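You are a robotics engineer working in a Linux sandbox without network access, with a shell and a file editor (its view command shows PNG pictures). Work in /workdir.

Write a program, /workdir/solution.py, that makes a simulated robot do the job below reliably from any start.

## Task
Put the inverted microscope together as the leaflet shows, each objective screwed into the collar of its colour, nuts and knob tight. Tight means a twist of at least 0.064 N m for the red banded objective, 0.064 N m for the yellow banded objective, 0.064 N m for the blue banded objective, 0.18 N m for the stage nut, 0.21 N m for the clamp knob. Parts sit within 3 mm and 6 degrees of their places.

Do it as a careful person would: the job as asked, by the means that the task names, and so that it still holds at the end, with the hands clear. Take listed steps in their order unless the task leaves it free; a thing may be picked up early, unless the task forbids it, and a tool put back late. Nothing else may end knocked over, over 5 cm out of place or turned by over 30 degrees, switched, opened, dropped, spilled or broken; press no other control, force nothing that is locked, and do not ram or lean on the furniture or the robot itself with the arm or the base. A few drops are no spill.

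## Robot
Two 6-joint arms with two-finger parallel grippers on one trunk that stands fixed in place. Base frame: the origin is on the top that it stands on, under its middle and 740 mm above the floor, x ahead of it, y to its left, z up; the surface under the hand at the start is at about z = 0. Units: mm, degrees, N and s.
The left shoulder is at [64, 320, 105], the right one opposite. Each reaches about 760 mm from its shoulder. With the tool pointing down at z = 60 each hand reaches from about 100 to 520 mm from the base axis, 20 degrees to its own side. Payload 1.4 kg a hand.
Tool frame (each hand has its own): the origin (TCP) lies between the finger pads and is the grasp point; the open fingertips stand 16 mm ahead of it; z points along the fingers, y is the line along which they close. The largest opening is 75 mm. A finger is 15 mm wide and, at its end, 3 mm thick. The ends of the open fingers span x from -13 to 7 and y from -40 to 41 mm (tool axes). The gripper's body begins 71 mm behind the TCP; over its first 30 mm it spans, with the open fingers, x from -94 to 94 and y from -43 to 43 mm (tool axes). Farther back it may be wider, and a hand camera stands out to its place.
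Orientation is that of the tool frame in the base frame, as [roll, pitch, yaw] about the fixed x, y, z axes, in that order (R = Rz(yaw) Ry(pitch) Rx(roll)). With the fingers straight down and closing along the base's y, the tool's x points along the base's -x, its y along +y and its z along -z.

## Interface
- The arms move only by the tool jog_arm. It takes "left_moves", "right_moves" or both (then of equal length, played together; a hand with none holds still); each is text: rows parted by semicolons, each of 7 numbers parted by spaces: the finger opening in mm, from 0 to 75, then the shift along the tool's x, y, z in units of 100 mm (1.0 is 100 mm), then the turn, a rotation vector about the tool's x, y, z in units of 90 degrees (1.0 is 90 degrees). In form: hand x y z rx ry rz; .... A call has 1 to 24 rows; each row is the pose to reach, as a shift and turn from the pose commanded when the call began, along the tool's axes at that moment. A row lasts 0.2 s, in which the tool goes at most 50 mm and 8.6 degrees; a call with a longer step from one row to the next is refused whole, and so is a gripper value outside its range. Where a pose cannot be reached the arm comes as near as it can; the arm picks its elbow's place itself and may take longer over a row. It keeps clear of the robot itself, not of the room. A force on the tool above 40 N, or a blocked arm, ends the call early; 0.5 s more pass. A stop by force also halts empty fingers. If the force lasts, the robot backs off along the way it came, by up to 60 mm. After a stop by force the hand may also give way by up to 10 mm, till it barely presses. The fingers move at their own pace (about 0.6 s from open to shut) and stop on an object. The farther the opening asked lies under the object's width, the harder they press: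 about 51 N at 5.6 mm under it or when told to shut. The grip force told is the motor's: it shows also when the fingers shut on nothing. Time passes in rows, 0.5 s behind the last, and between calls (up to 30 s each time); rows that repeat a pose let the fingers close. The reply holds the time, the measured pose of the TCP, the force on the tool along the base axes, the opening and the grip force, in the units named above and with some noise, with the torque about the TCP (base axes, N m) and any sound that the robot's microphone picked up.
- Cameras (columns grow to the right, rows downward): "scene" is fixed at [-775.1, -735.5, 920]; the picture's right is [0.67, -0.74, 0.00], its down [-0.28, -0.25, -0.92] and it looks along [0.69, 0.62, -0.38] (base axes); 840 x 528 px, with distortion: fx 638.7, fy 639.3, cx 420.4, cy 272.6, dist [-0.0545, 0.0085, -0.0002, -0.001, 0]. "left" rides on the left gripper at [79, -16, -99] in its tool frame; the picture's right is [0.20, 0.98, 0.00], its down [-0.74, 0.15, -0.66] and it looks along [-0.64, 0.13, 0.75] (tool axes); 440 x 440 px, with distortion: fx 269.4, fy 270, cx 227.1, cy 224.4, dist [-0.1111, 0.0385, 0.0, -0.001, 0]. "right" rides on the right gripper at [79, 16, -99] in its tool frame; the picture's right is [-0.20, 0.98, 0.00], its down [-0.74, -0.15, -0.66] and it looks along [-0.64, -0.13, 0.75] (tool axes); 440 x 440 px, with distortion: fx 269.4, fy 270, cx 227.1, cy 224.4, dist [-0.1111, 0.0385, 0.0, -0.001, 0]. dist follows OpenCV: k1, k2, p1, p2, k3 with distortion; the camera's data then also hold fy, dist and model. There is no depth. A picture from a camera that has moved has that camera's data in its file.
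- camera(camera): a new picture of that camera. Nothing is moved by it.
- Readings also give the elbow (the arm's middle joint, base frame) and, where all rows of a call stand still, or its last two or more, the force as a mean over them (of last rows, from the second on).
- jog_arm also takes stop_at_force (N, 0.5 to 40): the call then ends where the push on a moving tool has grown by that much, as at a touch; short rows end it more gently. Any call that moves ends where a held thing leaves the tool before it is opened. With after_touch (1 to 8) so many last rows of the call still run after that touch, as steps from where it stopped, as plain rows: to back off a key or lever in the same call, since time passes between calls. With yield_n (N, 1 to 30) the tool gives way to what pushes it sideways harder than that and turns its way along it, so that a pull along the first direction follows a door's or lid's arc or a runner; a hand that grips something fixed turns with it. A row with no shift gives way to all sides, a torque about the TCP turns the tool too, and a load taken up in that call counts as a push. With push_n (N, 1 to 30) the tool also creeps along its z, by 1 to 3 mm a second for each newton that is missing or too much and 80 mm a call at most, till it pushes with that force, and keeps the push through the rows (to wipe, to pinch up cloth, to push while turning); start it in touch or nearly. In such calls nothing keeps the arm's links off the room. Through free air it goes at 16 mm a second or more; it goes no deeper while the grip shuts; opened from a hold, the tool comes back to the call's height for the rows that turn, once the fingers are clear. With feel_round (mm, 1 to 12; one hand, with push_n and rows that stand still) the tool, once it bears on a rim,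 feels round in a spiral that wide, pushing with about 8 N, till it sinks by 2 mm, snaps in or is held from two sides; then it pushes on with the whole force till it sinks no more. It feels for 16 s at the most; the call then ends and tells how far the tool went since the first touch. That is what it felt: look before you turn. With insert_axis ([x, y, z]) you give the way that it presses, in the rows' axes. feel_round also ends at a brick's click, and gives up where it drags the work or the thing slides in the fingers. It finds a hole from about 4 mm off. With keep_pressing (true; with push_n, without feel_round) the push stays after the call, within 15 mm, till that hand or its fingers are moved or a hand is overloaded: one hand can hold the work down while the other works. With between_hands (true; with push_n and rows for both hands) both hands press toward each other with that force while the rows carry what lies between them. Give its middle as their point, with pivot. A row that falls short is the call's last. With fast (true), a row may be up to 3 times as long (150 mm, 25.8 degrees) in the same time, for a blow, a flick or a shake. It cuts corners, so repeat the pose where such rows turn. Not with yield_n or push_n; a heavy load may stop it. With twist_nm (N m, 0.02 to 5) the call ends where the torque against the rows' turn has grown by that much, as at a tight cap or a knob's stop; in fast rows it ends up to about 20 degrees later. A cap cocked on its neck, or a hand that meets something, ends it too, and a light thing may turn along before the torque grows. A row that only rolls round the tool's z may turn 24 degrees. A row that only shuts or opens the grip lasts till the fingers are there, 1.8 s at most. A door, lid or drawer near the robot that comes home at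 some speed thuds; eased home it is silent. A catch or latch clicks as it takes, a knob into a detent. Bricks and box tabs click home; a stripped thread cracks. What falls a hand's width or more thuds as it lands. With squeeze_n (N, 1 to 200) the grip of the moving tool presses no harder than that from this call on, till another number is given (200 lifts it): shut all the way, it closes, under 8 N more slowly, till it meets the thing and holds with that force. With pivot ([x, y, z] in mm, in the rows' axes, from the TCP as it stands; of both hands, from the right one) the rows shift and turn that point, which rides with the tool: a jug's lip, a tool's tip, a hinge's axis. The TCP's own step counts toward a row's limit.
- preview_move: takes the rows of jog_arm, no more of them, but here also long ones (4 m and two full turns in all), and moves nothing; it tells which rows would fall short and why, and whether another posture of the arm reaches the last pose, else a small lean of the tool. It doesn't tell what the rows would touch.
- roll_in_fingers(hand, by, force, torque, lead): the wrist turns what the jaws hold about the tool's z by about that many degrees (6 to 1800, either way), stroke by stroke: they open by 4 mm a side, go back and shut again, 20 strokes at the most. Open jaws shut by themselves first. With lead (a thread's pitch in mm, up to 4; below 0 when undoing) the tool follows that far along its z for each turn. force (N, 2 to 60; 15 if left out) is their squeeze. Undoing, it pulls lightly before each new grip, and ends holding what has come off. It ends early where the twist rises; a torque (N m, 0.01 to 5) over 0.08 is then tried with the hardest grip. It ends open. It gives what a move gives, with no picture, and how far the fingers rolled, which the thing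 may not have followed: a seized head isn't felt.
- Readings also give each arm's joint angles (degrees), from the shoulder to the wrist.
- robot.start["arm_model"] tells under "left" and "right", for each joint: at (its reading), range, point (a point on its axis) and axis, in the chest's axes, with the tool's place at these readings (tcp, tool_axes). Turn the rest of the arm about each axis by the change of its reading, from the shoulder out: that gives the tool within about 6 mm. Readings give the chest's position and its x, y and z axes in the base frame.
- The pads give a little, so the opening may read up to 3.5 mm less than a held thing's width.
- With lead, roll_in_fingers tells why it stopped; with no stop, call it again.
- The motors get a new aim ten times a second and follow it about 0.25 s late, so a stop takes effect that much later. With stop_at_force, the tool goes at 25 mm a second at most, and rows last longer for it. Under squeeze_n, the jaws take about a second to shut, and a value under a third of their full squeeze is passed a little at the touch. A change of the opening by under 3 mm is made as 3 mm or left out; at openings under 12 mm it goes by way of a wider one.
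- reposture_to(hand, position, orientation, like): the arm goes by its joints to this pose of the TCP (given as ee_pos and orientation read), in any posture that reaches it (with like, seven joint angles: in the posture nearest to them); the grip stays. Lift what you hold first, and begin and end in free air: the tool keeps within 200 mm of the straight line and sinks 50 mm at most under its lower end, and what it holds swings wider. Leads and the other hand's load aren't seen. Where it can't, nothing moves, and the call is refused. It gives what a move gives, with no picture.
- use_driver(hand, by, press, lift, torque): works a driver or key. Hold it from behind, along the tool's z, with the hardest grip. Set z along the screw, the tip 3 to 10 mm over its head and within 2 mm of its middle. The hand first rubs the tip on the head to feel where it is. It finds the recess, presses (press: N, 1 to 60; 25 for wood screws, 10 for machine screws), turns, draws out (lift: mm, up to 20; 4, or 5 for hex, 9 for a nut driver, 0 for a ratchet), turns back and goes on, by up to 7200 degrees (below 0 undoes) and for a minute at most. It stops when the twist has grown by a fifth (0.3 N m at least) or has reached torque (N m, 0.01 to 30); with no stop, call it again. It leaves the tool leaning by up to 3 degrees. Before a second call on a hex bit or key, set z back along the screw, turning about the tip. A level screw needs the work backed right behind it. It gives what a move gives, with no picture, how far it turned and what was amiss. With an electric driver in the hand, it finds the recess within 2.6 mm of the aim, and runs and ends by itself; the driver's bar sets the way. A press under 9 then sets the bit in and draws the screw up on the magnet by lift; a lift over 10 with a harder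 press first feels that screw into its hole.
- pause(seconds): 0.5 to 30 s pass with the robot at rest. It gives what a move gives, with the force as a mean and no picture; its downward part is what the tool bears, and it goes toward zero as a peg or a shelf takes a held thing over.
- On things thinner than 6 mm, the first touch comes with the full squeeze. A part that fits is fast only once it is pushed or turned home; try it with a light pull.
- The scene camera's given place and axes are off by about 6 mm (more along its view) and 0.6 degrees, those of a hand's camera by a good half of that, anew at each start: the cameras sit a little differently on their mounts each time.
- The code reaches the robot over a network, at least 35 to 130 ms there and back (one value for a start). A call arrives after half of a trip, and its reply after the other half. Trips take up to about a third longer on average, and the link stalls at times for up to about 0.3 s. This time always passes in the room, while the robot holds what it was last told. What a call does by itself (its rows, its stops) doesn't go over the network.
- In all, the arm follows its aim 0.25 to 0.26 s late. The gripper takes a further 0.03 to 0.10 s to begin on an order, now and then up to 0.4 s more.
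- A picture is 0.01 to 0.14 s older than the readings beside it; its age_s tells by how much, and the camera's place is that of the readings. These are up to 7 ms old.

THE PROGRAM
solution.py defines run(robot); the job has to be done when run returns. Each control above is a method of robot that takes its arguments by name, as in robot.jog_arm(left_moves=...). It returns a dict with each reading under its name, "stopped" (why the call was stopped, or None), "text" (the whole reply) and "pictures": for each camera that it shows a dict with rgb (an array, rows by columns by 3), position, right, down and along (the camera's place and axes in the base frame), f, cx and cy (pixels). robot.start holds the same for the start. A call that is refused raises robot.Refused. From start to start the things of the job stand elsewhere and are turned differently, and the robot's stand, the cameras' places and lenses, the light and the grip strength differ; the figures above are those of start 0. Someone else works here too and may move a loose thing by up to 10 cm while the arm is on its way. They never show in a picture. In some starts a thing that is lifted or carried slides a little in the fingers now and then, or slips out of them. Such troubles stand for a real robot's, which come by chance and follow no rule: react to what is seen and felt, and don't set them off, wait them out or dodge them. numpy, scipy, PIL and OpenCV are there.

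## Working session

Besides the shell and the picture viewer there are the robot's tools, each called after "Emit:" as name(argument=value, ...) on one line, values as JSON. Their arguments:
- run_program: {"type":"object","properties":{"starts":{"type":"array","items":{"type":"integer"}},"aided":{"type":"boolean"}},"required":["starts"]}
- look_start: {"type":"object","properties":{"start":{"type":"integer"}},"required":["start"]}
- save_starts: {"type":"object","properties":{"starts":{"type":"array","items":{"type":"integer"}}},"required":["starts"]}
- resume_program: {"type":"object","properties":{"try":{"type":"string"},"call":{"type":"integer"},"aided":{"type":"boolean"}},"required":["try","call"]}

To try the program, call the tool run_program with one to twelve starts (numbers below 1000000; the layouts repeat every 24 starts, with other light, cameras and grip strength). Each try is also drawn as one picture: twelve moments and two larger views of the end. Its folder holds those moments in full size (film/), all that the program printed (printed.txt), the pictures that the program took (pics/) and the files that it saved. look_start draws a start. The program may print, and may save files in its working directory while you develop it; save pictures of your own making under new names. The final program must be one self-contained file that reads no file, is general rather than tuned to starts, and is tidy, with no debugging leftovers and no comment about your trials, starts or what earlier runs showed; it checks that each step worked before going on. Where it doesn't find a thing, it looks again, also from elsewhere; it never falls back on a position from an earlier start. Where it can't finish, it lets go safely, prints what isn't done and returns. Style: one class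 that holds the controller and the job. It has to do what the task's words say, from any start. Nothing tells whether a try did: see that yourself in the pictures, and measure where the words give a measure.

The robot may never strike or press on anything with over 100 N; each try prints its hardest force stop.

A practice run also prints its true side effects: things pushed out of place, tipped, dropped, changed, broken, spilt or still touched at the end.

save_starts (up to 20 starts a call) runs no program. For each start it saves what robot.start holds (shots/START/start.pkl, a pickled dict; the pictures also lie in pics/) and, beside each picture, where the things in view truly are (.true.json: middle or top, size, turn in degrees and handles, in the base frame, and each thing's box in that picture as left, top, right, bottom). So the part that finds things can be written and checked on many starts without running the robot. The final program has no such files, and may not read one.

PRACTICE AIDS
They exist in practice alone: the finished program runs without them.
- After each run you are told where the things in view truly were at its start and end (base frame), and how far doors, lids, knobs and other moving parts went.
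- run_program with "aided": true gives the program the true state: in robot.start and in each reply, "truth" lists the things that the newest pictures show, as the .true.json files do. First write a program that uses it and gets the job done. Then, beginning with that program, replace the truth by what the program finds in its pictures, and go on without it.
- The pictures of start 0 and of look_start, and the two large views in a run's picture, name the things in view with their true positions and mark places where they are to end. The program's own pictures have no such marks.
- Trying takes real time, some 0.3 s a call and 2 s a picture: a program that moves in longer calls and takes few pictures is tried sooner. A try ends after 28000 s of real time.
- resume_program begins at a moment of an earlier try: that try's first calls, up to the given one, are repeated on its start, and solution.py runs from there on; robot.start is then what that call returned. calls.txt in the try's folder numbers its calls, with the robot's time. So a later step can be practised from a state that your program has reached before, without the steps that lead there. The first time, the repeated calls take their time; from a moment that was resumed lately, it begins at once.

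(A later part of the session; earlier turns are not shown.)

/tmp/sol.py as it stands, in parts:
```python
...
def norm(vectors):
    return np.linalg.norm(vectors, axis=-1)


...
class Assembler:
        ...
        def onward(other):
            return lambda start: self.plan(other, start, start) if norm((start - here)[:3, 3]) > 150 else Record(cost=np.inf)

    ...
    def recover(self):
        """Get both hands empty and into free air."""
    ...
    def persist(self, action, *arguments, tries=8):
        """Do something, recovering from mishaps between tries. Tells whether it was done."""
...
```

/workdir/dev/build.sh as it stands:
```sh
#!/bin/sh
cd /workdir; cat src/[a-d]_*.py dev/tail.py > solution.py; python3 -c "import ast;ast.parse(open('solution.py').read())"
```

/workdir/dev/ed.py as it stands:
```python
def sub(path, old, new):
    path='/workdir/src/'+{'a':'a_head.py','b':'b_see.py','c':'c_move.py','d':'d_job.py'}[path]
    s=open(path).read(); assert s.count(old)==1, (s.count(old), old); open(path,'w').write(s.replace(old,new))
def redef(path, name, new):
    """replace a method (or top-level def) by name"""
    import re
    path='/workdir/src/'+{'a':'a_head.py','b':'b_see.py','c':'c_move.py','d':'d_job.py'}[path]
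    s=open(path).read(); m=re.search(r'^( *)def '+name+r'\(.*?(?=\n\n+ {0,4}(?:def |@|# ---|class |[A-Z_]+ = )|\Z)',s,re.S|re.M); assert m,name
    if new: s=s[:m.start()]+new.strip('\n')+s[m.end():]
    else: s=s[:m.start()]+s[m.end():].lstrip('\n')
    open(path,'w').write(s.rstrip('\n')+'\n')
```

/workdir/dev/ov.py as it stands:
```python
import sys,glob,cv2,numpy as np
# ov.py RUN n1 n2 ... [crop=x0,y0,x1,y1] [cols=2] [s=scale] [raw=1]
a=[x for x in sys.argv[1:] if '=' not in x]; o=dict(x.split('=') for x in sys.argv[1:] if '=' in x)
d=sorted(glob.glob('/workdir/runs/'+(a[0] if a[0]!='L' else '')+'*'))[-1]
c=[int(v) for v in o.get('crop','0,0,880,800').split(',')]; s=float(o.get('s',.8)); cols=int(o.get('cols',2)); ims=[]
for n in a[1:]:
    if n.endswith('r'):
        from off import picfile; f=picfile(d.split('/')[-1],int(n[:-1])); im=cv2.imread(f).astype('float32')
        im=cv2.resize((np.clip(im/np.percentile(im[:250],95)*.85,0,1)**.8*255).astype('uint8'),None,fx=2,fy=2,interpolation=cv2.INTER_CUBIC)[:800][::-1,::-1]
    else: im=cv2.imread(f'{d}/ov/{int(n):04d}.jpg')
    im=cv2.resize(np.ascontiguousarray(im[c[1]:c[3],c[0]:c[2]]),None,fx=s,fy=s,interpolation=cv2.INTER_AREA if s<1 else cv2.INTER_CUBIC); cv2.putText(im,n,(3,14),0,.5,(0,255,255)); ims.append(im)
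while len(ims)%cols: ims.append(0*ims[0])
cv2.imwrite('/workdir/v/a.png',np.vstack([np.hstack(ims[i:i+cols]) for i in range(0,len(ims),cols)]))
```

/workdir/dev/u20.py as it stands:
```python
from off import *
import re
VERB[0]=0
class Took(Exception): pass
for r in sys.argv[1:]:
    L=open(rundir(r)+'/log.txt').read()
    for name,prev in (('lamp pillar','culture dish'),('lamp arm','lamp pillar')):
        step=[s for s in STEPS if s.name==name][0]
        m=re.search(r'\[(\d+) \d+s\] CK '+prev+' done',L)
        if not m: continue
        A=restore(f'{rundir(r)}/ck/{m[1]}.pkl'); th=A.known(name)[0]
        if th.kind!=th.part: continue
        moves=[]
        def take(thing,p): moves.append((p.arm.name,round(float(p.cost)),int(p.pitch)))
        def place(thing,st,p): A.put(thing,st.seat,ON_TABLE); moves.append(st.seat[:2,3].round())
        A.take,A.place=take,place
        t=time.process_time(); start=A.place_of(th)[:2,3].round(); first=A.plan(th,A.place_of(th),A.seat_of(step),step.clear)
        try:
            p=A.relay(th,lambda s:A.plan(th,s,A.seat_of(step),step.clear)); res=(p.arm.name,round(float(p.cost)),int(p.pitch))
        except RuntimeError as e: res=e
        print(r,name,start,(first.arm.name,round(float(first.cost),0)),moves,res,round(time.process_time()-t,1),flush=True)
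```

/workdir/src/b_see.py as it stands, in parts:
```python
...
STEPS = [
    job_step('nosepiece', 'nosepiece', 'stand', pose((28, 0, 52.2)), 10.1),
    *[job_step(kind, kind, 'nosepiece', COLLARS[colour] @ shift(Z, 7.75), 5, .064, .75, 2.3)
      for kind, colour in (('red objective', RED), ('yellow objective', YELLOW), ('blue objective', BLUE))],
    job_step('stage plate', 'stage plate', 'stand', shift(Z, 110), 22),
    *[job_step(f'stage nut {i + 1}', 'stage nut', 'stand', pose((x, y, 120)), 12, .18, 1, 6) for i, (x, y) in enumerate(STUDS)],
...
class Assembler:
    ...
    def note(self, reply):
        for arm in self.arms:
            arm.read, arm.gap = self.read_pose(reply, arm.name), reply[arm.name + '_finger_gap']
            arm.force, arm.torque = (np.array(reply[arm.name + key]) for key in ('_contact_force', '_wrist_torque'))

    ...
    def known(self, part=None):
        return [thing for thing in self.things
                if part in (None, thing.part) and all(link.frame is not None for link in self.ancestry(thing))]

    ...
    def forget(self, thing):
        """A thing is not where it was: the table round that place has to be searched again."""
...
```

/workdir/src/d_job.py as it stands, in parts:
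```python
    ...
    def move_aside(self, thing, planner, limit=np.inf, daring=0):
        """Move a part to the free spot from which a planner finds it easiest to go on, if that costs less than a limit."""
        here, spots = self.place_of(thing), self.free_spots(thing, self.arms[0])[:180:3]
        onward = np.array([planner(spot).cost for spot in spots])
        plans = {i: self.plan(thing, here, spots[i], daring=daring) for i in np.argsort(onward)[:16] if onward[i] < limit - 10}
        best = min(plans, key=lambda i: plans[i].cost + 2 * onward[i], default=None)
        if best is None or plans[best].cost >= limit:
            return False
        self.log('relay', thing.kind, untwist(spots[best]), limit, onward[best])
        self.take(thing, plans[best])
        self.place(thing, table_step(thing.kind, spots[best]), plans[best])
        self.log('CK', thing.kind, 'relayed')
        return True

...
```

```bash
cd /workdir/dev; cat > fix4.py <<'EOF'
from ed import *
sub('d',"for i in np.argsort(onward)[:16] if onward[i] < limit - 10}\n","for i in np.argsort(onward)[:36] if onward[i] < limit - 10}\n")
sub('d',"key=lambda i: plans[i].cost + 2 * onward[i], default=None)","key=lambda i: plans[i].cost + 2 * onward[i] + norm((spots[i] - here)[:3, 3]) / 40, default=None)")
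EOF
python3 fix4.py; (ulimit -v 2500000; timeout 560 python3 u20.py 035_start11 035_start4 035_start5 040_start26 040_start30 044_start29  046_start51 046_start54)
```

```text
035_start11 lamp pillar [ 377. -159.] ('right', 77.0) [('right', 49, 35), array([326., -63.])] ('left', 25, 40) 9.7
035_start11 lamp arm [ 487. -142.] ('left', inf) [('right', 45, 14), array([269., -54.])] ('left', 29, 50) 5.1
035_start4 lamp pillar [ 359. -168.] ('right', 77.0) [('right', 49, 35), array([287., -63.])] ('left', 25, 40) 8.9
035_start4 lamp arm [ 510. -100.] ('left', 30.0) [] ('left', 30, 50) 0.1
035_start5 lamp pillar [ 384. -167.] ('right', 79.0) [('right', 46, 28), array([314.,   2.])] ('left', 28, 40) 8.4
035_start5 lamp arm [ 464. -123.] ('left', 29.0) [] ('left', 29, 50) 0.1
040_start26 lamp pillar [ 369. -165.] ('left', inf) [('right', 46, 28), array([ 222., -125.])] ('left', 23, 35) 9.9
040_start26 lamp arm [ 437. -141.] ('left', 29.0) [] ('left', 29, 45) 0.1
040_start30 lamp pillar [ 341. -182.] ('right', 83.0) [('left', 33, 50), array([272., -31.])] ('left', 26, 35) 9.8
040_start30 lamp arm [ 399. -110.] ('left', 28.0) [] ('left', 28, 50) 0.1
044_start29 lamp pillar [ 380. -170.] ('right', 79.0) [('right', 50, 40), array([271.,   1.])] ('left', 23, 35) 8.6
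044_start29 lamp arm [ 462. -127.] ('left', 29.0) [] ('left', 29, 50) 0.1
046_start51 lamp pillar [ 364. -163.] ('right', 75.0) [('right', 48, 35), array([330., -72.])] ('left', 20, 35) 10.6
046_start51 lamp arm [ 480. -135.] ('left', inf) [('left', 35, 45), array([ 287., -112.])] ('left', 24, 40) 6.3
046_start54 lamp pillar [ 346. -177.] ('right', 83.0) [('left', 33, 50), array([256., -36.])] ('left', 26, 35) 10.2
```

```bash
cd /workdir; cat dev/tail.py; sh dev/build.sh; df -h /workdir | tail -1; du -sh runs
```

```text
# ================= development only =================
import os, pickle, time, traceback
np.set_printoptions(precision=2, suppress=True, linewidth=200)
_print=print
def print(*a,**k):
    with open('log.txt','a') as f: _print(*a,file=f)
class Proxy:
    def __init__(s, robot, n=0):
        s.r=robot; s.start=robot.start; s.Refused=robot.Refused; s.n=n; s.t=robot.start.get('t',0); s.replies=[]
    def __getattr__(s, name):
        def call(**kw):
            o=getattr(s.r,name)(**kw); s.n+=1; s.t=o.get('t',s.t); s.last=o
            s.replies.append((s.n,name,kw,{k:v for k,v in o.items() if k!='pictures'}))
            ex=[x for x in o['text'].split('\n') if x.strip() and not x.startswith(('stops so far','left_','right_','t:','chest','left joints','right joints'))]
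            if name!='camera' and (ex or o['stopped']): print(f'   [{s.n}] TEXT',[x[:110] for x in ex] or o['stopped'])
            return o
        return call
def overlay_(A,view,scale=2):
    im=cv2.resize((np.clip(view.image/np.percentile(view.image[:250],95)*.85,0,1)**.8*255).astype('uint8'),None,fx=scale,fy=scale,interpolation=cv2.INTER_CUBIC)
    sc=A.scene(view.arm,A.state); e=trace(view,sc,range(len(sc)),4)
    for u in (e.pixel+.5)*scale-.5: cv2.circle(im,(int(u[0]*16),int(u[1]*16)),12,(255,0,255),-1,cv2.LINE_AA,4)
    return np.ascontiguousarray(im[:400*scale][::-1,::-1,::-1])
def dump_(A,path):
    d={k:v for k,v in vars(A).items() if k!='robot'}
    for arm in A.arms:
        if hasattr(arm,'view'): arm.view.maps={}
    pickle.dump((A.robot.n,d),open(path,'wb'))
LOOKS=[]; SHORT={k:(p.part.split()[0] if 'objective' in k else p.part.split()[-1])+('' if k==p.part else '~' if 'its' in k else '^') for k,p in POSTURES.items()}
def log_(A,*w):
    n=A.robot.n
    if w[0]=='look':
        os.makedirs('ov',exist_ok=True); cv2.imwrite(f'ov/{n:04d}.jpg',overlay_(A,w[1]),[1,88]); v=w[1]; w=w[:1]+w[2:]
        LOOKS.append(dict(n=n,arm=v.arm.name,gap=v.arm.gap,cam=A.camera(v.arm),tool=A.tool(v.arm),read=v.arm.read,things=[(t.kind,A.place_of(t),'hand' if A.is_arm(t.carrier) else t.carrier and t.carrier.kind,v.merit.get(id(t))) for t in A.known()]))
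    if w[:2]==('CK','TROUBLE') and isinstance(w[2],ValueError): print(traceback.format_exc()[-700:])
    if w[0]=='CK':
        os.makedirs('ck',exist_ok=True); dump_(A,f'ck/{n}.pkl')
    w=[' '.join(f'{SHORT[k]}{round(100*m)}' for k,m in x) if isinstance(x,list) and x and isinstance(x[0],tuple) else x for x in w]
    print(f'[{n} {A.robot.t:.0f}s]',*[round(float(x),2) if isinstance(x,(float,np.floating)) else str(x).replace('\n','') for x in w])
Assembler.log=log_
def run(robot):
    t=time.time(); res=None
    if robot.start.get('t',0)>0 or 'arm_model' not in robot.start:
        L=[l.split() for l in open('/workdir/dev/resume.txt') if l.strip()]; C=[pickle.load(open(l[0],'rb')) for l in L]
        k=np.argmin([sum(norm(a.read[:3,3]-robot.start[a.name+'_ee_pos']) for a in c[1]['arms']) for c in C]); res=L[k]
        n,d=C[k]; A=Assembler.__new__(Assembler); vars(A).update(d); A.robot=Proxy(robot,n); print('resumed',res)
        for th in A.things: vars(th).setdefault('part',th.kind); vars(th).setdefault('fell',False); vars(th).setdefault('last',None); vars(th).setdefault('proven',th.trust>1)
        for a in A.arms: vars(a).setdefault('least_gap',getattr(a,'width',0)-6); vars(a).setdefault('entry',shift(Z,60)@A.tool(a))
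    if not res: A=Assembler(Proxy(robot))
    try:
        if res and len(res)>1: exec(open(res[1]).read(),{**globals(),'A':A})
        elif os.path.exists('/workdir/dev/script.py'): exec(open('/workdir/dev/script.py').read(),{**globals(),'A':A})
        else: A.assemble()
    except Exception: print(traceback.format_exc()[-900:]); _print(traceback.format_exc()[-120:])
    pickle.dump(A.robot.replies,open('replies.pkl','wb')); dump_(A,'end.pkl'); pickle.dump(LOOKS,open('looks.pkl','wb'))
    for th in A.known(): print('END',th.kind,untwist(A.place_of(th)),th.carrier.kind if th.carrier is not None and not A.is_arm(th.carrier) else '')
    _print('real time',round(time.time()-t),'cpu',round(time.process_time()))
/dev/vda        252G   30G   52G  37% /
28G	runs
```

```bash
cd /workdir; d=$(ls -d runs/045_start22*); ls $d; cat $d/printed.txt | cut -c1-200; sed -n 415,450p $d/calls.txt | cut -c1-160; cat dev/go5.py
```

```text
calls.txt
film
film.png
pics
printed.txt
solution.py
Trouble: a part slipped out of the fingers.
Trouble: a part slipped out of the fingers.
The red objective is tight: the wrist reads 0.22 N m.
The yellow objective is tight: the wrist reads 0.32 N m.
Trouble: a part slipped out of the fingers.
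The blue objective is tight: the wrist reads 0.25 N m.
Trouble: a part slipped out of the fingers.
The stage nut 1 is tight: the wrist reads 0.33 N m.
Trouble: there is no grip for the stage nut on its side.
Trouble: there is no grip for the stage nut on its side.
Trouble: there is no grip for the stage nut on its side.
Trouble: there is no grip for the stage nut on its side.
Trouble: there is no grip for the stage nut on its side.
Trouble: there is no grip for the stage nut on its side.
Trouble: there is no grip for the stage nut on its side.
Trouble: there is no grip for the stage nut on its side.
Not done: stage nut 2, dish ring, culture dish, lamp pillar, lamp arm, clamp knob, condenser, light filter, lamp housing, eyepiece 1, eyepiece 2, eyecup 1, eyecup 2.
415 950.2 s jog_arm
416 951.4 s jog_arm
417 952.6 s jog_arm
418 954.2 s jog_arm
419 954.3 s camera
420 959.4 s jog_arm
421 964.2 s jog_arm
422 964.2 s camera
423 969.4 s jog_arm
424 969.4 s camera
425 973.8 s jog_arm
426 976.2 s jog_arm
427 976.2 s camera
428 981.0 s pause
429 982.2 s jog_arm
430 986.6 s pause
431 987.8 s jog_arm
432 992.4 s pause
433 993.1 s jog_arm
434 997.6 s pause
435 998.4 s jog_arm
436 1003.0 s pause
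437 1003.8 s jog_arm
438 1008.5 s pause
439 1009.3 s jog_arm
440 1014.0 s pause
441 1014.8 s jog_arm
442 1019.3 s pause
443 1020.0 s jog_arm
444 1022.8 s jog_arm
445 1026.6 s jog_arm
A.recover()
A.persist(A.fit, [s for s in STEPS if s.name not in A.fitted][0], tries=4)
```

```bash
cd /workdir; n=$(grep "CK stage nut 1 done" runs/046_start22*/log.txt | sed 's/^\[\([0-9]*\).*/\1/'); echo $n; cat > dev/go6.py <<'EOF'
A.note(A.robot.start)
for a in A.arms:
    a.aim=a.read; a.way_out=None; a.opening=a.opened=float(min(a.gap,75))
A.arms[0].parked=False
nut=[t for t in A.known('stage nut') if t.carrier is None][0]
A.forget(nut); nut.fell=True; nut.last=np.array([481.,209,20])
A.recover()
A.persist(A.fit, [s for s in STEPS if s.name not in A.fitted][0], tries=5)
EOF
echo "$(ls -d /workdir/runs/046_start22*)/ck/$n.pkl /workdir/dev/go6.py" > dev/resume.txt; cat dev/resume.txt; grep -n "def forget" -A10 src/b_see.py; ls -d runs/045_start22*
```

```text
310
/workdir/runs/046_start22/ck/310.pkl /workdir/dev/go6.py
606:    def forget(self, thing):
607-        """A thing is not where it was: the table round that place has to be searched again."""
608-        self.log('forget', thing.kind)
609-        if thing.frame is not None:
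610-            centre = self.centre_of(thing)
611-            thing.last = centre if thing.proven else thing.last
612-            apart = norm((self.cells - centre)[:, :2])
613-            self.unseen = np.maximum(self.unseen, .02 + np.exp(-(apart / 110) ** 2))
614-        thing.frame = thing.carrier = None
615-
616-    def camera_cov(self, arm):
runs/045_start22
```

Emit:
resume_program(try="045_start22", call=428)

```text
start 22: the program ran to its end; ended at 1465 s after 228 calls; force stops 0; side effects: none; picture: runs/047_start22/film.png
truly, at the start (base frame, mm): microscope stand middle [302.0, 297.0, 66.0], turned -106.0 degrees; nosepiece middle [237.0, 539.0, 13.0], turned -97.0 degrees; stage plate middle [215.0, 8.0, 5.0], turned -92.0 degrees; dish ring middle [356.0, 526.0, 9.0], turned -54.0 degrees; culture dish middle [223.0, -145.0, 7.0], turned -55.0 degrees; lamp pillar middle [346.0, -180.0, 91.0], turned -120.0 degrees; lamp arm middle [388.0, -59.0, 11.0], turned -100.0 degrees; condenser middle [522.0, 516.0, 24.0], turned -79.0 degrees; light filter middle [127.0, -111.0, 7.0], turned -94.0 degrees; lamp housing middle [481.0, 591.0, 25.0], turned -92.0 degrees; eyepiece middle [263.0, 622.0, 27.0], turned -101.0 degrees; eyecup middle [383.0, 605.0, 10.0], turned -95.0 degrees; eyepiece middle [561.0, 592.0, 27.0], turned -102.0 degrees; eyecup middle [416.0, 703.0, 10.0], turned -91.0 degrees; red banded objective middle [215.0, 626.0, 17.0], turned -95.0 degrees; blue banded objective middle [91.0, 592.0, 23.0], turned -83.0 degrees
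truly, at the end (base frame, mm): 
real time 848 cpu 160
```

```bash
cd /workdir; cut -c1-190 runs/047_start22/log.txt | grep -v "^END" | grep -v "stroke \|tighten\|TEXT" | head -120
```

```text
resumed ['/workdir/runs/046_start22/ck/310.pkl', '/workdir/dev/go6.py']
[310 981s] forget stage nut
[312 983s] travel left [[-19.  18.  92.  43.  23. -36.] [-19.  16.  81.  72.   2.  -9.]] 1 [25.82 34.53] 20
[314 986s] look left 120/137 s10 plate92 arm65
[314 986s] travel left [[-19.  17.  81.  71.   3. -10.] [ 46.  24.  78.  63. -31.  62.]] 1 [35.46 45.  ] 20
[316 993s] look left 294/342 s2 ring90 condenser77 housing74 eyepiece62 eyecup85
[316 993s] travel left [[ 46.  24.  78.  63. -31.  62.] [ 54. -15. 109.  83.  23. -77.]] 1 [45. 45.] 20
[319 1001s] look left 58/66 s1 eyepiece77
[319 1001s] travel left [[ 54. -15. 108.  83.  22. -77.] [ 31.   6.  81.  78.  -5.  17.] [ 15.  33.  68.  72. -17.  65.]] 16 [45.   31.01] 20
[322 1011s] look left 70/107 s5 condenser75
[322 1011s] FOUND stage nut on its side 0.61 [480.4  209.56  -0.01  85.97] ['stage nut on its side 0.60', 'stage nut on its side 0.59', 'stage nut on its side 0.61']
[322 1011s] travel left [[ 15.  32.  69.  72. -16.  64.] [-13.  29.  71.  69.  15. -51.]] 1 [34.38 44.81] 20
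[324 1018s] look left 177/230 s3 nut~48 condenser75 housing79 eyecup71
[324 1018s] relay stage nut on its side [114.45 607.39   0.     0.     0.    76.02] inf 6.44
[324 1018s] plan stage nut on its side left cost 91.99 pitch 21 width 14.0 skew 25 [-14.  28.  93.  42.  12. -33.]
[324 1018s] travel left [[-13.  29.  72.  69.  15. -51.] [-14.  26.  81.  56.  12. -33.]] 1 [42.86 21.77] 20
[326 1043s] look left 94/131 s1 nut~46 condenser81 eyepiece60
[328 1047s] look left 86/111 s2 nut~45 condenser82
[331 1053s] gripped 13.9 14.0 [-0.22  0.13 -1.92 -0.11 -0.06 -0.04] 16.2
[333 1055s] slip stage nut on its side [-0.93  0.79 -1.19  0.56 -1.22  0.74] 1.57
[333 1055s] far stage nut on its side 0.49 0.47 0.11 0.19 [ 2.07 -1.65 -0.3  -4.32  2.62 -1.23]
[333 1055s] look left 77/97 s3 nut~32 condenser82 eyepiece66
[333 1055s] in hand [ -3.02  -2.12  -0.19  -8.96   0.57 -23.35] 13.9 [ 0.7  0.2 -1.8]
[333 1055s] travel left [[-14.  26.  82.  55.  12. -33.] [ -2.  20.  75.  65.   9. -19.] [ 40.   7.  86.  64.  -7.  50.] [ 85.  12.  99.  73. -21. 101.]] 39 [18.43 25.  ] 20
[336 1067s] forget stage nut on its side
[336 1067s] CK TROUBLE a part slipped out of the fingers
Trouble: a part slipped out of the fingers.
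[338 1070s] travel left [[ 85.  12.  99.  73. -21. 100.] [ 78.  13.  86.  79.  -5.  63.]] 1 [29.41 45.  ] 20
[340 1072s] look left 173/190 s3 ring75 condenser77 housing83 eyepiece78 eyecup80
[340 1072s] FOUND stage nut 0.75 [144.88 760.27  -0.01   0.01] ['stage nut 0.75', 'stage nut on its side 0.62', 'stage nut on its side 0.61', 'stage nut on its side 0.58', 'stage nut upside 
[340 1072s] travel left [[ 78.  13.  86.  79.  -5.  63.] [ 81.  45.  46.  83.  16. -63.]] 1 [45. 45.] 20
[342 1080s] look left 20/36 s5 nut52
[342 1080s] travel left [[ 81.  45.  45.  83.  16. -63.] [ 79.  32.  67.  67. -15.  45.]] 1 [45. 45.] 20
[344 1085s] look left 156/183 s2 nut63 knob86 eyepiece75 eyecup83
[344 1085s] plan stage nut left cost 22.23 pitch 21 width 26 skew 0 [79. 36. 81. 43.  0.  2.]
[344 1085s] travel left [[ 79.  31.  67.  66. -15.  45.] [ 79.  34.  68.  57.   0.   2.]] 1 [45.   30.26] 20
[346 1089s] look left 27/43 s1 nut60
[348 1093s] look left 37/59 s4 nut52
[350 1096s] gripped 24.8 26 [-0.55 -0.43 -0.85 -0.01  0.16 -0.39] 56.9
[352 1098s] far stage nut 0.59 0.65 0.28 0.31 [ 0.23  0.88 -0.35  1.72  0.44  0.13]
[352 1098s] look left 26/44 s1 nut53
[352 1098s] in hand [-0.83 -0.17 -0.46 -0.24 -0.7   0.1 ] 24.8 [-0.5 -1.  -2. ]
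[352 1098s] travel left [[ 79.  34.  70.  56.  -2.   9.] [-20. -30. 116.  74.   1.  -3.]] 1 [19.72 15.49] 20
[355 1107s] far stage nut 0.47 0.51 0.2 0.23 [ 0.44  0.85  0.01  2.61 -0.86 -0.03]
[355 1107s] look left 472/605 s11 stand77 nosepiece73 plate68 nut57 nut44 arm77 condenser82
[355 1107s] CK stage nut 2 brought
[357 1110s] far stage nut 0.44 0.53 0.19 0.24 [ 0.36  0.41  0.27  2.14 -0.7  -0.02]
[357 1110s] look left 484/611 s6 stand78 nosepiece72 plate67 nut56 nut47 arm82 condenser72
[357 1110s] lined [ 0.63 -1.65 17.98 -0.63  0.32 -0.  ]
[358 1114s]   above [ 0.15 -0.82 14.26 -0.58  0.13 -0.  ] [ 0.2 -0.7  1.4]
[359 1115s] pecked [ 0. -0.  0.] [-0.31  0.42  9.04  0.01 -0.16 -0.  ] [ 1.1 -1.6  3. ]
[360 1117s] pressed [ 0.02  0.69  6.76  1.11  0.02 -0.  ] [-2.4  2.7 16.2] [ 1.92 -0.35  3.15 -0.17  1.13 -0.08]
[361 1117s] far stage nut 0.5 0.56 0.21 0.24 [ 0.18 -0.94  1.03  1.04 -0.51 -0.01]
[361 1117s] look left 471/579 s60 stand78 nosepiece68 plate70 nut50 nut47 arm82 condenser73
[361 1117s] seen [-0.61  0.52  9.17  1.91 -0.02  0.  ]
[362 1121s] pressed [-0.49  2.32  3.17  0.46 -0.02  0.  ] [-4.3  2.9 12.8] [ 3.79 -0.34  1.63 -0.12  1.63  0.01]
[363 1121s] slip stage nut [-3.12  0.06  2.09 -0.23 15.71  0.29] 1.84
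[363 1121s] far stage nut 0.31 0.4 0.04 0.1 [ -1.46  -5.83   0.4  -26.53   6.63   0.11]
[363 1121s] look left 417/509 s19 stand77 nosepiece65 plate66 nut48 nut19 arm81 condenser77
[363 1121s] seen [ 0.28  3.06  3.39 -5.03  0.09 -0.  ]
[366 1126s] slip stage nut [-1.86 -0.05 -0.48  0.65  7.98 -0.32] 1.54
[366 1126s] far stage nut 0.3 0.47 0.06 0.13 [ 1.46  4.31 -0.51 -9.09  2.54 -0.14]
[366 1126s] look left 469/559 s22 stand78 nosepiece67 plate72 nut45 nut24 arm83 condenser74
[366 1126s] lined [-0.34 -0.55 16.42 -1.71 -0.22 -0.  ]
[367 1130s]   above [ 0.08 -0.68 14.14 -0.17  0.   -0.  ] [1.1 0.1 0. ]
[368 1132s] pecked [0. 0. 0.] [-0.13  2.26  8.12  0.63 -0.27 -0.  ] [-0.7  0.3 -2.2]
[369 1134s] pressed [ 0.49  2.67  4.72  0.63 -0.18 -0.  ] [-0.4  0.2  2.6] [ 4.35  0.17 -1.53 -0.44  1.26  0.12]
[370 1134s] slip stage nut [-0.16 -0.25 -2.05 -0.89 10.09  0.05] 1.48
[370 1134s] far stage nut 0.29 0.5 0.05 0.15 [-0.99 -2.34  2.86 -9.4   2.36 -0.03]
[370 1134s] look left 472/550 s2 stand78 nosepiece61 plate72 nut45 nut23 arm82
[370 1134s] seen [ 0.4   2.54  5.13  0.59 -0.14 -0.  ]
[373 1138s] slip stage nut [-3.07 -0.02  1.18  0.04  6.57 -0.02] 1.69
[373 1138s] far stage nut 0.31 0.49 0.06 0.15 [-0.67 -3.09  3.26 -9.79  2.66  0.02]
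[373 1138s] look left 491/573 s2 stand78 nosepiece63 plate73 nut46 nut24 arm81 condenser80
[373 1138s] lined [-0.39  0.9  18.71  0.37 -0.03 -0.  ]
[374 1142s]   above [ 0.38 -0.47 14.51 -0.03 -0.06 -0.  ] [-1.  -0.4  0.6]
[375 1144s] pecked [-1.1  0.2 -0. ] [ 1.08 -0.27  9.05  0.17 -0.07 -0.  ] [1.3 0.9 2.2]
[376 1145s] pressed [-1.12  2.71  4.31  0.87 -0.25 -0.  ] [ 2.1 -2.5  0.7] [ 4.26 -0.19 -0.93 -0.05  1.05  0.59]
[377 1145s] slip stage nut [-1.91 -0.07  0.12  0.18  7.04 -0.07] 1.29
[377 1145s] far stage nut 0.38 0.46 0.08 0.14 [ -1.26  -4.15   4.08 -10.1    2.9   -0.02]
[377 1145s] look left 486/599 s4 stand77 nosepiece58 plate71 nut44 nut28 arm84
[377 1145s] seen [-0.02  2.12  4.93  0.87 -0.16 -0.  ]
[380 1150s] slip stage nut [-2.85 -0.06  1.11  0.66  9.31 -0.53] 1.57
[380 1150s] far stage nut 0.34 0.43 0.06 0.13 [ -1.47  -5.04   4.48 -10.6    2.84  -0.04]
[380 1150s] look left 470/571 s2 stand79 nosepiece63 plate71 nut42 nut25 arm82 condenser79
[380 1150s] lined [-0.14  0.87 19.99  0.28  0.09  0.  ]
[381 1153s]   above [ 1.04 -0.84 14.08 -0.23  0.03  0.  ] [-0.1  0.8  0.4]
[382 1155s] pecked [ 1.   -0.85  0.  ] [-1.89  2.1   8.14 -0.02  0.13  0.  ] [-0.3 -1.4  1.6]
[383 1157s] pressed [ 1.61  2.51  4.34  0.07  0.2  -0.  ] [1.3 0.4 1.4] [ 2.19 -1.33 -0.57  0.24  0.05 -0.25]
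[384 1157s] slip stage nut [-0.46  0.13 -1.47  0.07 10.75 -0.3 ] 1.4
[384 1157s] far stage nut 0.41 0.43 0.08 0.12 [-0.89 -3.2   3.42 -9.64  2.41 -0.02]
[384 1157s] look left 473/588 s3 stand79 nosepiece59 plate69 nut44 nut27 arm82 condenser76
[384 1157s] seen [ 0.85  1.71  5.14  0.2   0.24 -0.  ]
[387 1161s] slip stage nut [-3.74  0.12  1.48 -0.37  7.97 -0.07] 1.72
[387 1161s] far stage nut 0.33 0.46 0.06 0.13 [ -0.78  -3.28   3.33 -10.33   3.8    0.04]
[387 1161s] look left 477/568 s3 stand79 nosepiece59 plate71 nut47 nut24 arm81 condenser80
[387 1161s] lined [ 0.51  2.34 19.37  0.15  0.14 -0.  ]
[388 1165s]   above [-1.7  -0.41 14.91 -0.13  0.06 -0.  ] [ 0.  -1.3  1.8]
[389 1166s] pecked [ 0.11  1.21 -0.  ] [-2.17  0.6   8.56  0.07 -0.02 -0.  ] [-0.1 -0.6  0.8]
[390 1168s] pressed [ 0.25  4.7   5.82  1.67 -0.29  0.  ] [0.2 1.9 4.2] [ 5.6   0.37 -0.6  -0.47  1.74 -0.19]
[391 1168s] slip stage nut [-1.85 -0.22 -0.24  0.33  8.58 -0.18] 1.49
[391 1168s] far stage nut 0.24 0.44 0.04 0.13 [ -1.32  -4.03   4.06 -10.21   2.47  -0.07]
[391 1168s] look left 470/548 s4 stand78 nosepiece61 plate72 nut49 nut21 arm83 condenser79
[391 1168s] seen [-0.18  5.06  7.14  1.97 -0.31 -0.  ]
[394 1173s] slip stage nut [-1.42  0.08 -0.74  0.62  8.87 -0.03] 1.6
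[394 1173s] far stage nut 0.35 0.47 0.06 0.13 [ -1.18  -4.95   4.54 -10.71   2.58   0.02]
[394 1173s] look left 479/567 s3 stand78 nosepiece61 plate72 nut48 nut25 arm81 condenser76
[394 1173s] lined [ 0.2   0.05 17.66  0.24 -0.19  0.  ]
[395 1176s]   above [ 1.2  -1.6  14.61 -0.13 -0.23 -0.  ] [0.8 1.2 1.8]
[396 1178s] pecked [-1.59 -0.85 -0.  ] [ 2.04 -0.07  8.71  0.47 -0.15 -0.  ] [-0.5  0.1  2.9]
[397 1180s] pressed [-0.33  1.53  5.04  0.57  0.12  0.  ] [ 2.3 -2.4  0.2] [ 4.04 -0.76 -0.3   0.11  1.04  0.27]
[398 1180s] slip stage nut [ 0.25 -0.   -2.38 -0.15  9.9   0.01] 1.31
[398 1180s] far stage nut 0.35 0.39 0.07 0.11 [-0.21 -0.71  2.2  -9.58  3.56  0.02]
[398 1180s] look left 481/595 s2 stand79 nosepiece59 plate71 nut48 nut27 arm80 condenser77
[398 1180s] seen [0.35 1.77 5.59 0.53 0.21 0.  ]
[401 1184s] slip stage nut [-2.11  0.17 -0.88 -0.18  6.6  -0.07] 1.69
[401 1184s] far stage nut 0.3 0.48 0.05 0.15 [ 1.4   3.56 -0.3  -9.09  2.68 -0.19]
[401 1184s] look left 478/567 s3 stand78 nosepiece64 plate73 nut43 nut23 arm79 condenser79
[401 1184s] lined [-0.19  0.99 18.97  0.31  0.23 -0.  ]
[402 1188s]   above [-0.25  1.38 15.1  -0.15  0.25 -0.  ] [-0.3  0.2  1.6]
```

View /workdir/runs/047_start22/film.png

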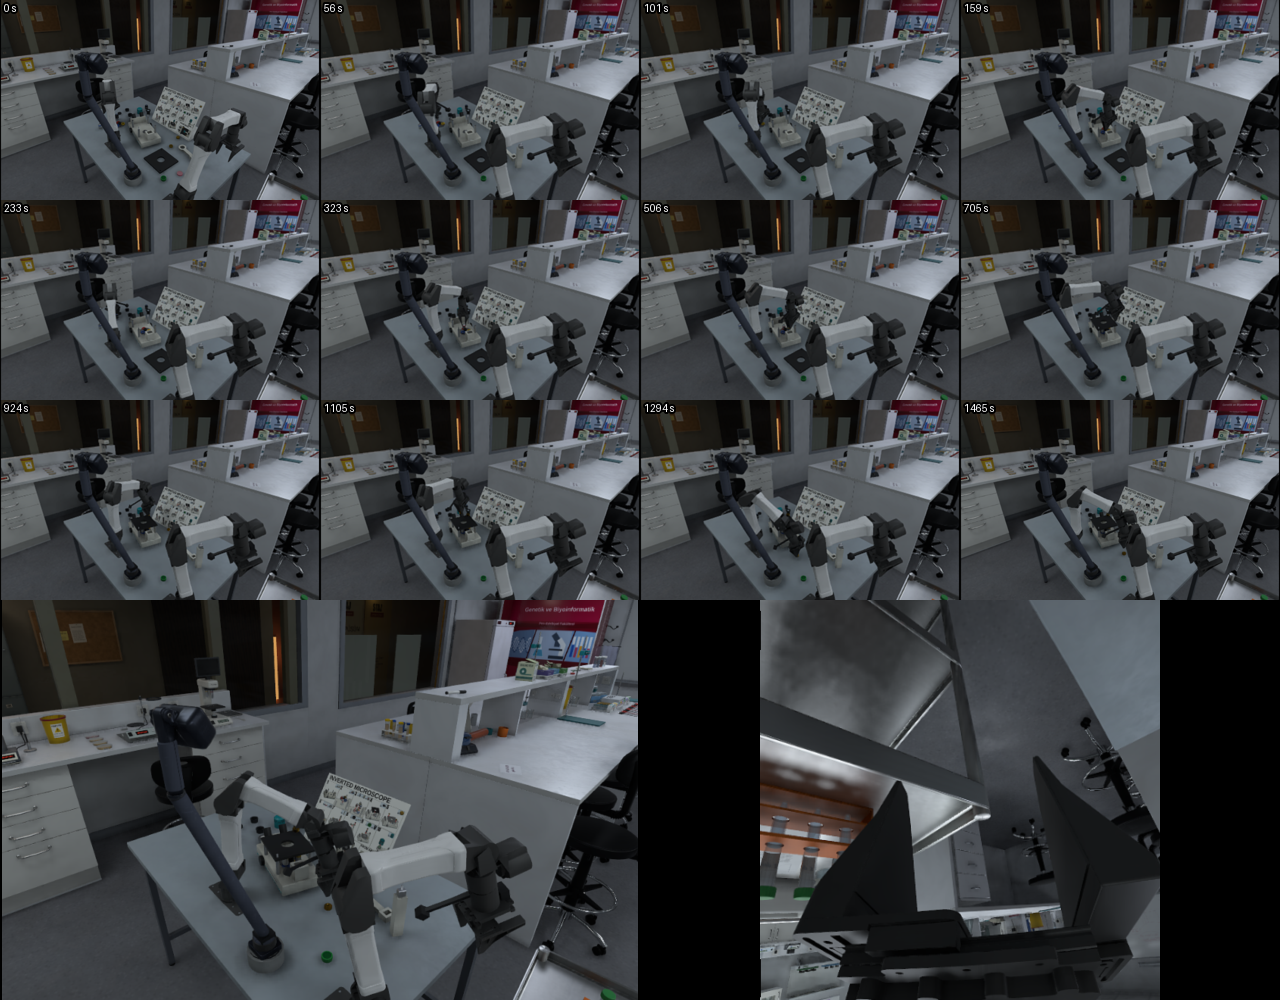

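```bash
cd /workdir; cut -c1-170 runs/047_start22/log.txt | grep -v "^END" | grep -v "stroke \|tighten\|TEXT\|look left\|far stage\|pecked\|above\|travel" | sed -n '58,200p'; cd dev; python3 ov.py 047_start22 357 361 363 366 370 384 s=1 cols=3 2>&1 | tail -2; ls -la --time-style=full-iso ../runs/047_start22/log.txt
```

```text
[415 1208s] slip stage nut [-1.88 -0.09 -0.64  0.94  6.98  0.01] 1.59
[415 1208s] lined [-0.3  -0.81 19.41 -0.3   0.38 -0.  ]
[418 1215s] pressed [1.24 2.07 3.7  0.2  0.25 0.  ] [1.6 0.9 0.5] [ 1.98 -0.96 -1.07  0.09  0.5   0.07]
[419 1215s] slip stage nut [-0.86  0.07 -1.35  0.49  7.81 -0.06] 1.56
[419 1215s] seen [0.69 1.76 4.09 0.31 0.37 0.  ]
[422 1220s] slip stage nut [-4.1   0.28  1.97  0.78  6.57 -0.41] 1.64
[422 1220s] lined [ 0.67  1.41 18.3   0.4  -0.16  0.  ]
[425 1227s] pressed [-1.12  5.5   6.52  0.8  -0.18 -0.  ] [0.8 0.8 3.7] [ 3.86  0.87  1.21 -0.18  0.69  0.1 ]
[426 1229s] pressed [-1.54  6.3   5.57  1.7  -0.33  0.  ] [0.2 0.2 6.7] [ 8.35  1.26  0.14 -0.51  2.39  0.28]
[427 1229s] slip stage nut [-0.14 -0.34 -1.49  0.1   9.43 -0.32] 1.43
[427 1229s] seen [-1.82  6.42  7.21  2.13 -0.39 -0.  ]
[430 1233s] slip stage nut [-3.1  -0.25  1.13  0.41  9.55 -0.49] 1.72
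[430 1233s] lined [-0.47  0.24 18.87  0.22 -0.08  0.  ]
[433 1240s] pressed [0.6  1.85 5.42 1.21 0.19 0.  ] [ 0.3 -1.9 -0.1] [ 5.73  0.21 -0.51  0.36  1.34  0.14]
[434 1240s] slip stage nut [-2.06 -0.35 -0.45 -0.21  8.29 -0.12] 1.43
[434 1240s] seen [ 0.55  1.4   6.04  1.3   0.32 -0.  ]
[437 1245s] slip stage nut [-3.55 -0.04  1.48 -0.35  8.05 -0.16] 1.58
[437 1245s] lined [-1.07 -0.05 19.11  0.27  0.28 -0.  ]
[440 1252s] pressed [ 0.57  6.32  6.21  0.7  -0.01  0.  ] [0.1 0.2 4.6] [ 4.18 -0.43 -1.26  0.1   0.71  0.13]
[441 1252s] slip stage nut [-0.95  0.05 -1.01 -0.83 11.3  -0.  ] 1.45
[441 1252s] seen [ 0.    6.32  7.12  0.88  0.01 -0.  ]
[444 1256s] slip stage nut [-3.47 -0.09  1.86  0.21  9.33 -0.31] 1.69
[444 1256s] lined [-0.86  2.75 17.83  0.29 -0.05  0.  ]
[447 1264s] pressed [ 0.06  1.64  5.8   1.12 -0.46  0.  ] [2.8 0.5 2.2] [ 5.9   2.39 -1.2  -0.67  1.71  0.08]
[448 1264s] slip stage nut [-1.65 -0.22 -0.65 -0.16  8.39 -0.26] 1.32
[448 1264s] seen [ 0.22  1.22  6.47  1.21 -0.56  0.  ]
[451 1268s] slip stage nut [-2.95 -0.02  0.66 -0.38  7.22  0.12] 1.44
[451 1268s] lined [ 0.81 -0.88 17.74  0.23 -0.11  0.  ]
[454 1274s] pressed [ 3.63  5.29  6.28  1.56 -0.04 -0.  ] [-0.6 -0.1  5.5] [ 7.43  1.49 -0.73 -0.14  1.73  0.07]
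[455 1274s] slip stage nut [-0.74  0.26 -1.15 -0.38 10.23  0.1 ] 1.37
[455 1274s] seen [ 3.85  4.76  7.92  1.79 -0.04  0.  ]
[456 1277s] CK TROUBLE the stage nut 2 does not find its seat
Trouble: the stage nut 2 does not find its seat.
[458 1281s] set down 0 11.06
[460 1285s] slip stage nut [-1.37  0.02 -2.8  -0.45  1.48 -0.06] 1.71
[460 1285s] CK stage nut brought
[462 1290s] slip stage nut [-2.6  -0.18  1.02  0.83  8.48  0.5 ] 1.63
[462 1290s] lined [-0.04 -0.84  7.09 -0.51  0.37  0.  ]
[467 1298s] slip stage nut [ 0.13  5.71 -0.    0.    0.    1.2 ] 1.61
[467 1298s] forget stage nut
[467 1298s] FOUND stage nut upside down 0.63 [227.17  51.2    0.01   0.  ] ['stage nut 0.51', 'stage nut upside down 0.63', 'stage nut upside down 0.63']
[467 1298s] inspected [ 0.64  9.62  0.01 -0.   -0.    0.  ] 0.63
[469 1305s] plan stage nut upside down left cost 6.33 pitch 45 width 26 skew 0 [-56. -17. 154.  -1.  -1.   1.]
[475 1318s] gripped 24.6 26 [ 0.11  0.21 -0.63  0.17  0.27  0.43] 57.1
[477 1320s] in hand [-1.16  0.14  1.24 -0.21  0.91  0.19] 24.6 [-0.2  0.  -1.8]
[477 1320s] set down -5 18.12
[481 1330s] CK stage nut on its side brought
[483 1335s] lined [-0.59 -0.6   7.22 -0.15 -4.99 -0.27]
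[488 1342s] slip stage nut on its side [-1.3  -7.85  0.    0.   -0.   -0.15] 1.51
[488 1342s] inspected [-1.02 -8.24 -0.01  0.    0.03 -0.6 ] 0.63
[488 1342s] CK stage nut on its side tipped
[488 1342s] relay stage nut on its side [226.73  -5.89   0.     0.     0.   -60.74] inf 6.09
[488 1342s] plan stage nut on its side left cost 16.94 pitch 0 width 26 skew 0 [-55.  19. 107.  55.  -0.  93.]
[494 1376s] gripped 24.8 26 [ 0.64 -1.22 -1.26 -0.27  0.31  0.2 ] 56.6
[496 1378s] slip stage nut on its side [ 1.63  0.14 -0.71  0.01 -1.54 -0.06] 1.37
[496 1378s] in hand [ 1.29  0.02 -0.58  0.01  0.49 -0.11] 24.8 [-0.2  0.8 -1.7]
[499 1385s] CK stage nut on its side brought
[501 1390s] lined [-1.74 -0.1   7.91 -0.02  0.11  0.12]
[506 1397s] slip stage nut on its side [-0.24 -3.82 -0.    0.    0.    0.05] 1.59
[506 1397s] inspected [-0.85 -4.14  0.02 -0.    0.    0.88] 0.63
[506 1397s] CK stage nut on its side relayed
[506 1397s] plan stage nut on its side left cost 6.27 pitch 45 width 26 skew 0 [-63.  -5. 144.  -4.   2.  -2.]
[513 1411s] gripped 24.4 26 [-2.14  0.07 -0.96  0.03  0.05 -0.17] 57.4
[514 1413s] forget stage nut on its side
[514 1413s] CK TROUBLE a part slipped out of the fingers
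Trouble: a part slipped out of the fingers.
[519 1421s] FOUND stage nut 0.73 [272.15  39.59  -0.01   0.01] ['stage nut 0.73', 'stage nut 0.73', 'stage nut upside down 0.56']
[521 1428s] plan stage nut left cost 22.3 pitch 21 width 26 skew 0 [-51.   9. 120.  32.   2.  -4.]
[523 1431s] forget stage nut
[523 1431s] CK TROUBLE the stage nut is not where it was
Trouble: the stage nut is not where it was.
[528 1440s] FOUND stage nut 0.62 [272.43  41.01  -0.     0.  ] ['stage nut 0.62', 'stage nut on its side 0.50', 'stage nut on its side 0.56', 'stage nut on its side 0.47'
[534 1453s] forget stage nut
[534 1453s] FOUND stage nut 0.63 [271.48  38.83  -0.02  -0.02] ['stage nut 0.63', 'stage nut 0.62', 'stage nut upside down 0.60', 'stage nut upside down 0.60']
[536 1459s] forget stage nut
[536 1459s] FOUND stage nut 0.65 [272.07  37.41  -0.01   0.02] ['stage nut 0.65', 'stage nut 0.58', 'stage nut 0.56', 'stage nut upside down 0.55', 'stage nut upside down
[536 1459s] plan stage nut left cost 22.39 pitch 21 width 26 skew 0 [-52.   9. 119.  31.   2.  -6.]
[538 1465s] forget stage nut
[538 1465s] FOUND stage nut upside down 0.67 [272.73  37.58  -0.    -0.  ] ['stage nut 0.53', 'stage nut upside down 0.67']
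[538 1465s] CK TROUBLE the stage nut has been moved
Trouble: the stage nut has been moved.
-rw-r--r-- 1 agent agent 25363 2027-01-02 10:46:16.444416722 +0000 ../runs/047_start22/log.txt
```

```bash
cd /workdir; cat dev/ov.py; sed -n '/def look(/,/def forget/p' src/b_see.py; grep -n "def track" -A48 src/b_see.py
```

```text
import sys,glob,cv2,numpy as np
# ov.py RUN n1 n2 ... [crop=x0,y0,x1,y1] [cols=2] [s=scale] [raw=1]
a=[x for x in sys.argv[1:] if '=' not in x]; o=dict(x.split('=') for x in sys.argv[1:] if '=' in x)
d=sorted(glob.glob('/workdir/runs/'+(a[0] if a[0]!='L' else '')+'*'))[-1]
c=[int(v) for v in o.get('crop','0,0,880,800').split(',')]; s=float(o.get('s',.8)); cols=int(o.get('cols',2)); ims=[]
for n in a[1:]:
    if n.endswith('r'):
        from off import picfile; f=picfile(d.split('/')[-1],int(n[:-1])); im=cv2.imread(f).astype('float32')
        im=cv2.resize((np.clip(im/np.percentile(im[:250],95)*.85,0,1)**.8*255).astype('uint8'),None,fx=2,fy=2,interpolation=cv2.INTER_CUBIC)[:800][::-1,::-1]
    else: im=cv2.imread(f'{d}/ov/{int(n):04d}.jpg')
    im=cv2.resize(np.ascontiguousarray(im[c[1]:c[3],c[0]:c[2]]),None,fx=s,fy=s,interpolation=cv2.INTER_AREA if s<1 else cv2.INTER_CUBIC); cv2.putText(im,n,(3,14),0,.5,(0,255,255)); ims.append(im)
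while len(ims)%cols: ims.append(0*ims[0])
cv2.imwrite('/workdir/v/a.png',np.vstack([np.hstack(ims[i:i+cols]) for i in range(0,len(ims),cols)]))
    def look(self, arm, released=None, spread=None):
        """Take a picture and update everything in it. Things that are plainly not where they were are sought anew.

        A picture that doesn't fit tells nothing while the camera's own place is uncertain.
        """
        view = self.picture(arm)
        if arm.held and arm.held.kind == 'lamp pillar':
            self.check_slide(view, arm.held)
        if arm.held:
            self.track(view, arm.held, PAD, (3, .3, 4, .7, 5, .5), arm.held.trust > 0)
        things = [thing for thing in self.known() if thing.kind != 'leaflet']
        if released:
            self.believe(self.fit_scene(view, [thing for thing in things if thing is not released]))
            self.track(view, released, released.frame, spread)
        first = fit = self.match(view, [released]) if released else self.fit_scene(view, things)
        agreement = sum(fit.extent[id(thing)] * (fit.quality[id(thing)] - .5) for thing in things
                        if thing.proven and id(thing) in fit.extent)
        if agreement < 0 and np.trace(self.camera_cov(arm)[:3, :3]) > 12 ** 2:
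            self.log('look', view, arm.name, 'not registered')
            return view
        doubted = [id(thing) for thing in things if fit.quality.get(id(thing), 0) < .35 and fit.extent.get(id(thing))]
        if doubted:
            fit = self.fit_scene(view, [thing for thing in things if id(thing) not in doubted and not released])
        self.believe(fit)
        view.merit = {id(thing): np.sqrt(self.appraise(view, thing, self.state) * first.quality[id(thing)])
                      for thing in things if first.extent.get(id(thing), 0) > (120 if thing.kind == 'stand' else 12)}
        self.log('look', view, arm.name, f'{fit.agreed:.0f}/{fit.expected:.0f} s{fit.surprise:.0f}', [(t.kind, view.merit[id(t)]) for t in things if id(t) in view.merit])
        for thing in things:
            if thing.kind == 'lamp pillar' and thing.carrier is None and view.merit.get(id(thing), 1) < .82:
                self.check_heading(view, thing)
            merit = view.merit.get(id(thing), .5)
            thing.trust = max(min(thing.trust + int(merit > .6) - int(merit < .42) - int(merit < .2), 2), -1)
            thing.proven |= thing.trust > 1
            if thing.trust < 0 and thing.carrier is None:
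                self.forget(thing)
        if any(thing.frame is None for thing in self.things):
            for tilt in (0, 3, -3):
                self.scan(view, ['stand'], tilt)
            self.scan(view, ['leaflet'] * len(self.known('stand')))
            if self.known('stand') and (self.known('leaflet') or self.searching):
                self.scan(view, list(GRIPS))
                self.unseen *= 1 - .85 * self.sight(arm, self.camera(arm), self.cells, True)
        return view

    def check_heading(self, view, thing):
        """Fit a nearly square thing afresh, as it is and a quarter turn round, and turn it if that fits clearly better."""
        kept, frame, here = Record(state=self.state.copy(), cov=self.cov.copy()), thing.frame, self.place_of(thing)
        (plain, _), (turned, fit) = (
            self.try_out(view, thing, rough, self.home_in(view, thing, rough, inverse(self.camera(view.arm)) @ rough))
            for rough in here @ spin(Z, [0, 90]))
        if turned > max(plain, view.merit[id(thing)], .53) + .07:
            self.log('turned', thing.kind, plain, turned)
            view.merit[id(thing)] = turned
        else:
            thing.frame, fit = frame, kept
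        self.believe(fit)

    def check_slide(self, view, thing):
        """Fit the held pillar at every height in the fingers, and shift it there if one fits clearly better."""
        frame, cov, trials = thing.frame, self.cov.copy(), []
        gripped_at = (inverse(frame @ twist(self.state[thing.slots])) @ PAD)[2, 3]
        self.loosen(thing, (2, .3, 2, .5, 2, .4), PAD)
        for lift in (0, *gripped_at - np.arange(100, 152, 3)):
            thing.frame = frame @ shift(Z, lift)
            fit = self.match(view, [thing], WIDE)
            merit = fit.quality.get(id(thing), 0) * self.appraise(view, thing, fit.state)
            trials.append(Record(merit=merit + .08 * (abs(lift) < 5), lift=lift, frame=thing.frame, fit=fit))
        best = max(trials, key=lambda trial: trial.merit)
        self.log('slide', best.lift, best.merit, max(t.merit for t in trials if abs(t.lift - best.lift) > 7))
        if abs(best.lift) < 5 or best.merit < .3:
            thing.frame, self.cov = frame, cov
        else:
            thing.frame = best.frame
            self.believe(best.fit)

    def forget(self, thing):
497:    def track(self, view, thing, axes, spread, loosen=True):
498-        """Follow a thing that may have moved along some axes, which are given in its carrier; far if it fits badly."""
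499-        def quality(fit):
500-            return fit.quality.get(id(thing), 1)
501-
502-        def merit(fit):
503-            return quality(fit) * self.appraise(view, thing, fit.state)
504-
505-        def likeliest(count, scale):
506-            draws = self.random.normal(size=(count, 6)) * np.linspace(0, scale, count)[:, None]
507-            moves = about @ twist(draws * spread) @ inverse(about)
508-            rating = rate(view, edges, moves, 2) / (1 + norm(draws) / 25 / max(scale - 1, 1))
509-            return moves[rating.argmax()], rating.max() / max(rating[0], 1e-3)
510-
511-        scene, index = self.scene(view.arm, self.state), self.index_of(thing)
512-        edges = thinned(trace(view, scene, [index], 4, 3), 120)
513-        edges.local, about = edges.point, scene[index][1] @ inverse(thing.frame) @ axes
514-        levers = norm(np.cross(carry(inverse(about), edges.point)[:, None], np.eye(3))).max(0, initial=30)
515-        spread = spread * np.r_[1, 1, 1, 30 / levers]
516-        self.loosen(thing, .07 * spread, axes)
517-        if len(edges.curve) < 9:
518-            return
519-        move, gain = likeliest(4000, 1.5)
520-        if gain > 1.12:
521-            self.log('slip', thing.kind, untwist(inverse(about) @ move @ about), gain)
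522-            self.loosen(thing, loosen * .7 * spread, axes)
523-            self.believe(self.match(view, [thing], guess=move))
524-        near, cov = self.match(view, [thing]), self.cov.copy()
525-        if quality(near) < .6:
526-            self.loosen(thing, 2 * spread, axes)
527-            far = max((self.match(view, [thing], WIDE, guess=likeliest(1500, 5)[0]) for _ in range(6)), key=merit)
528-            self.log('far', thing.kind, quality(near), quality(far), merit(near), merit(far), (far.state - self.state)[thing.slots])
529-            self.believe(far if merit(far) > max(1.5 * merit(near), .2) else Record(state=self.state, cov=cov))
530-
531-    def look(self, arm, released=None, spread=None):
532-        """Take a picture and update everything in it. Things that are plainly not where they were are sought anew.
533-
534-        A picture that doesn't fit tells nothing while the camera's own place is uncertain.
535-        """
536-        view = self.picture(arm)
537-        if arm.held and arm.held.kind == 'lamp pillar':
538-            self.check_slide(view, arm.held)
539-        if arm.held:
540-            self.track(view, arm.held, PAD, (3, .3, 4, .7, 5, .5), arm.held.trust > 0)
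541-        things = [thing for thing in self.known() if thing.kind != 'leaflet']
542-        if released:
543-            self.believe(self.fit_scene(view, [thing for thing in things if thing is not released]))
544-            self.track(view, released, released.frame, spread)
545-        first = fit = self.match(view, [released]) if released else self.fit_scene(view, things)
```

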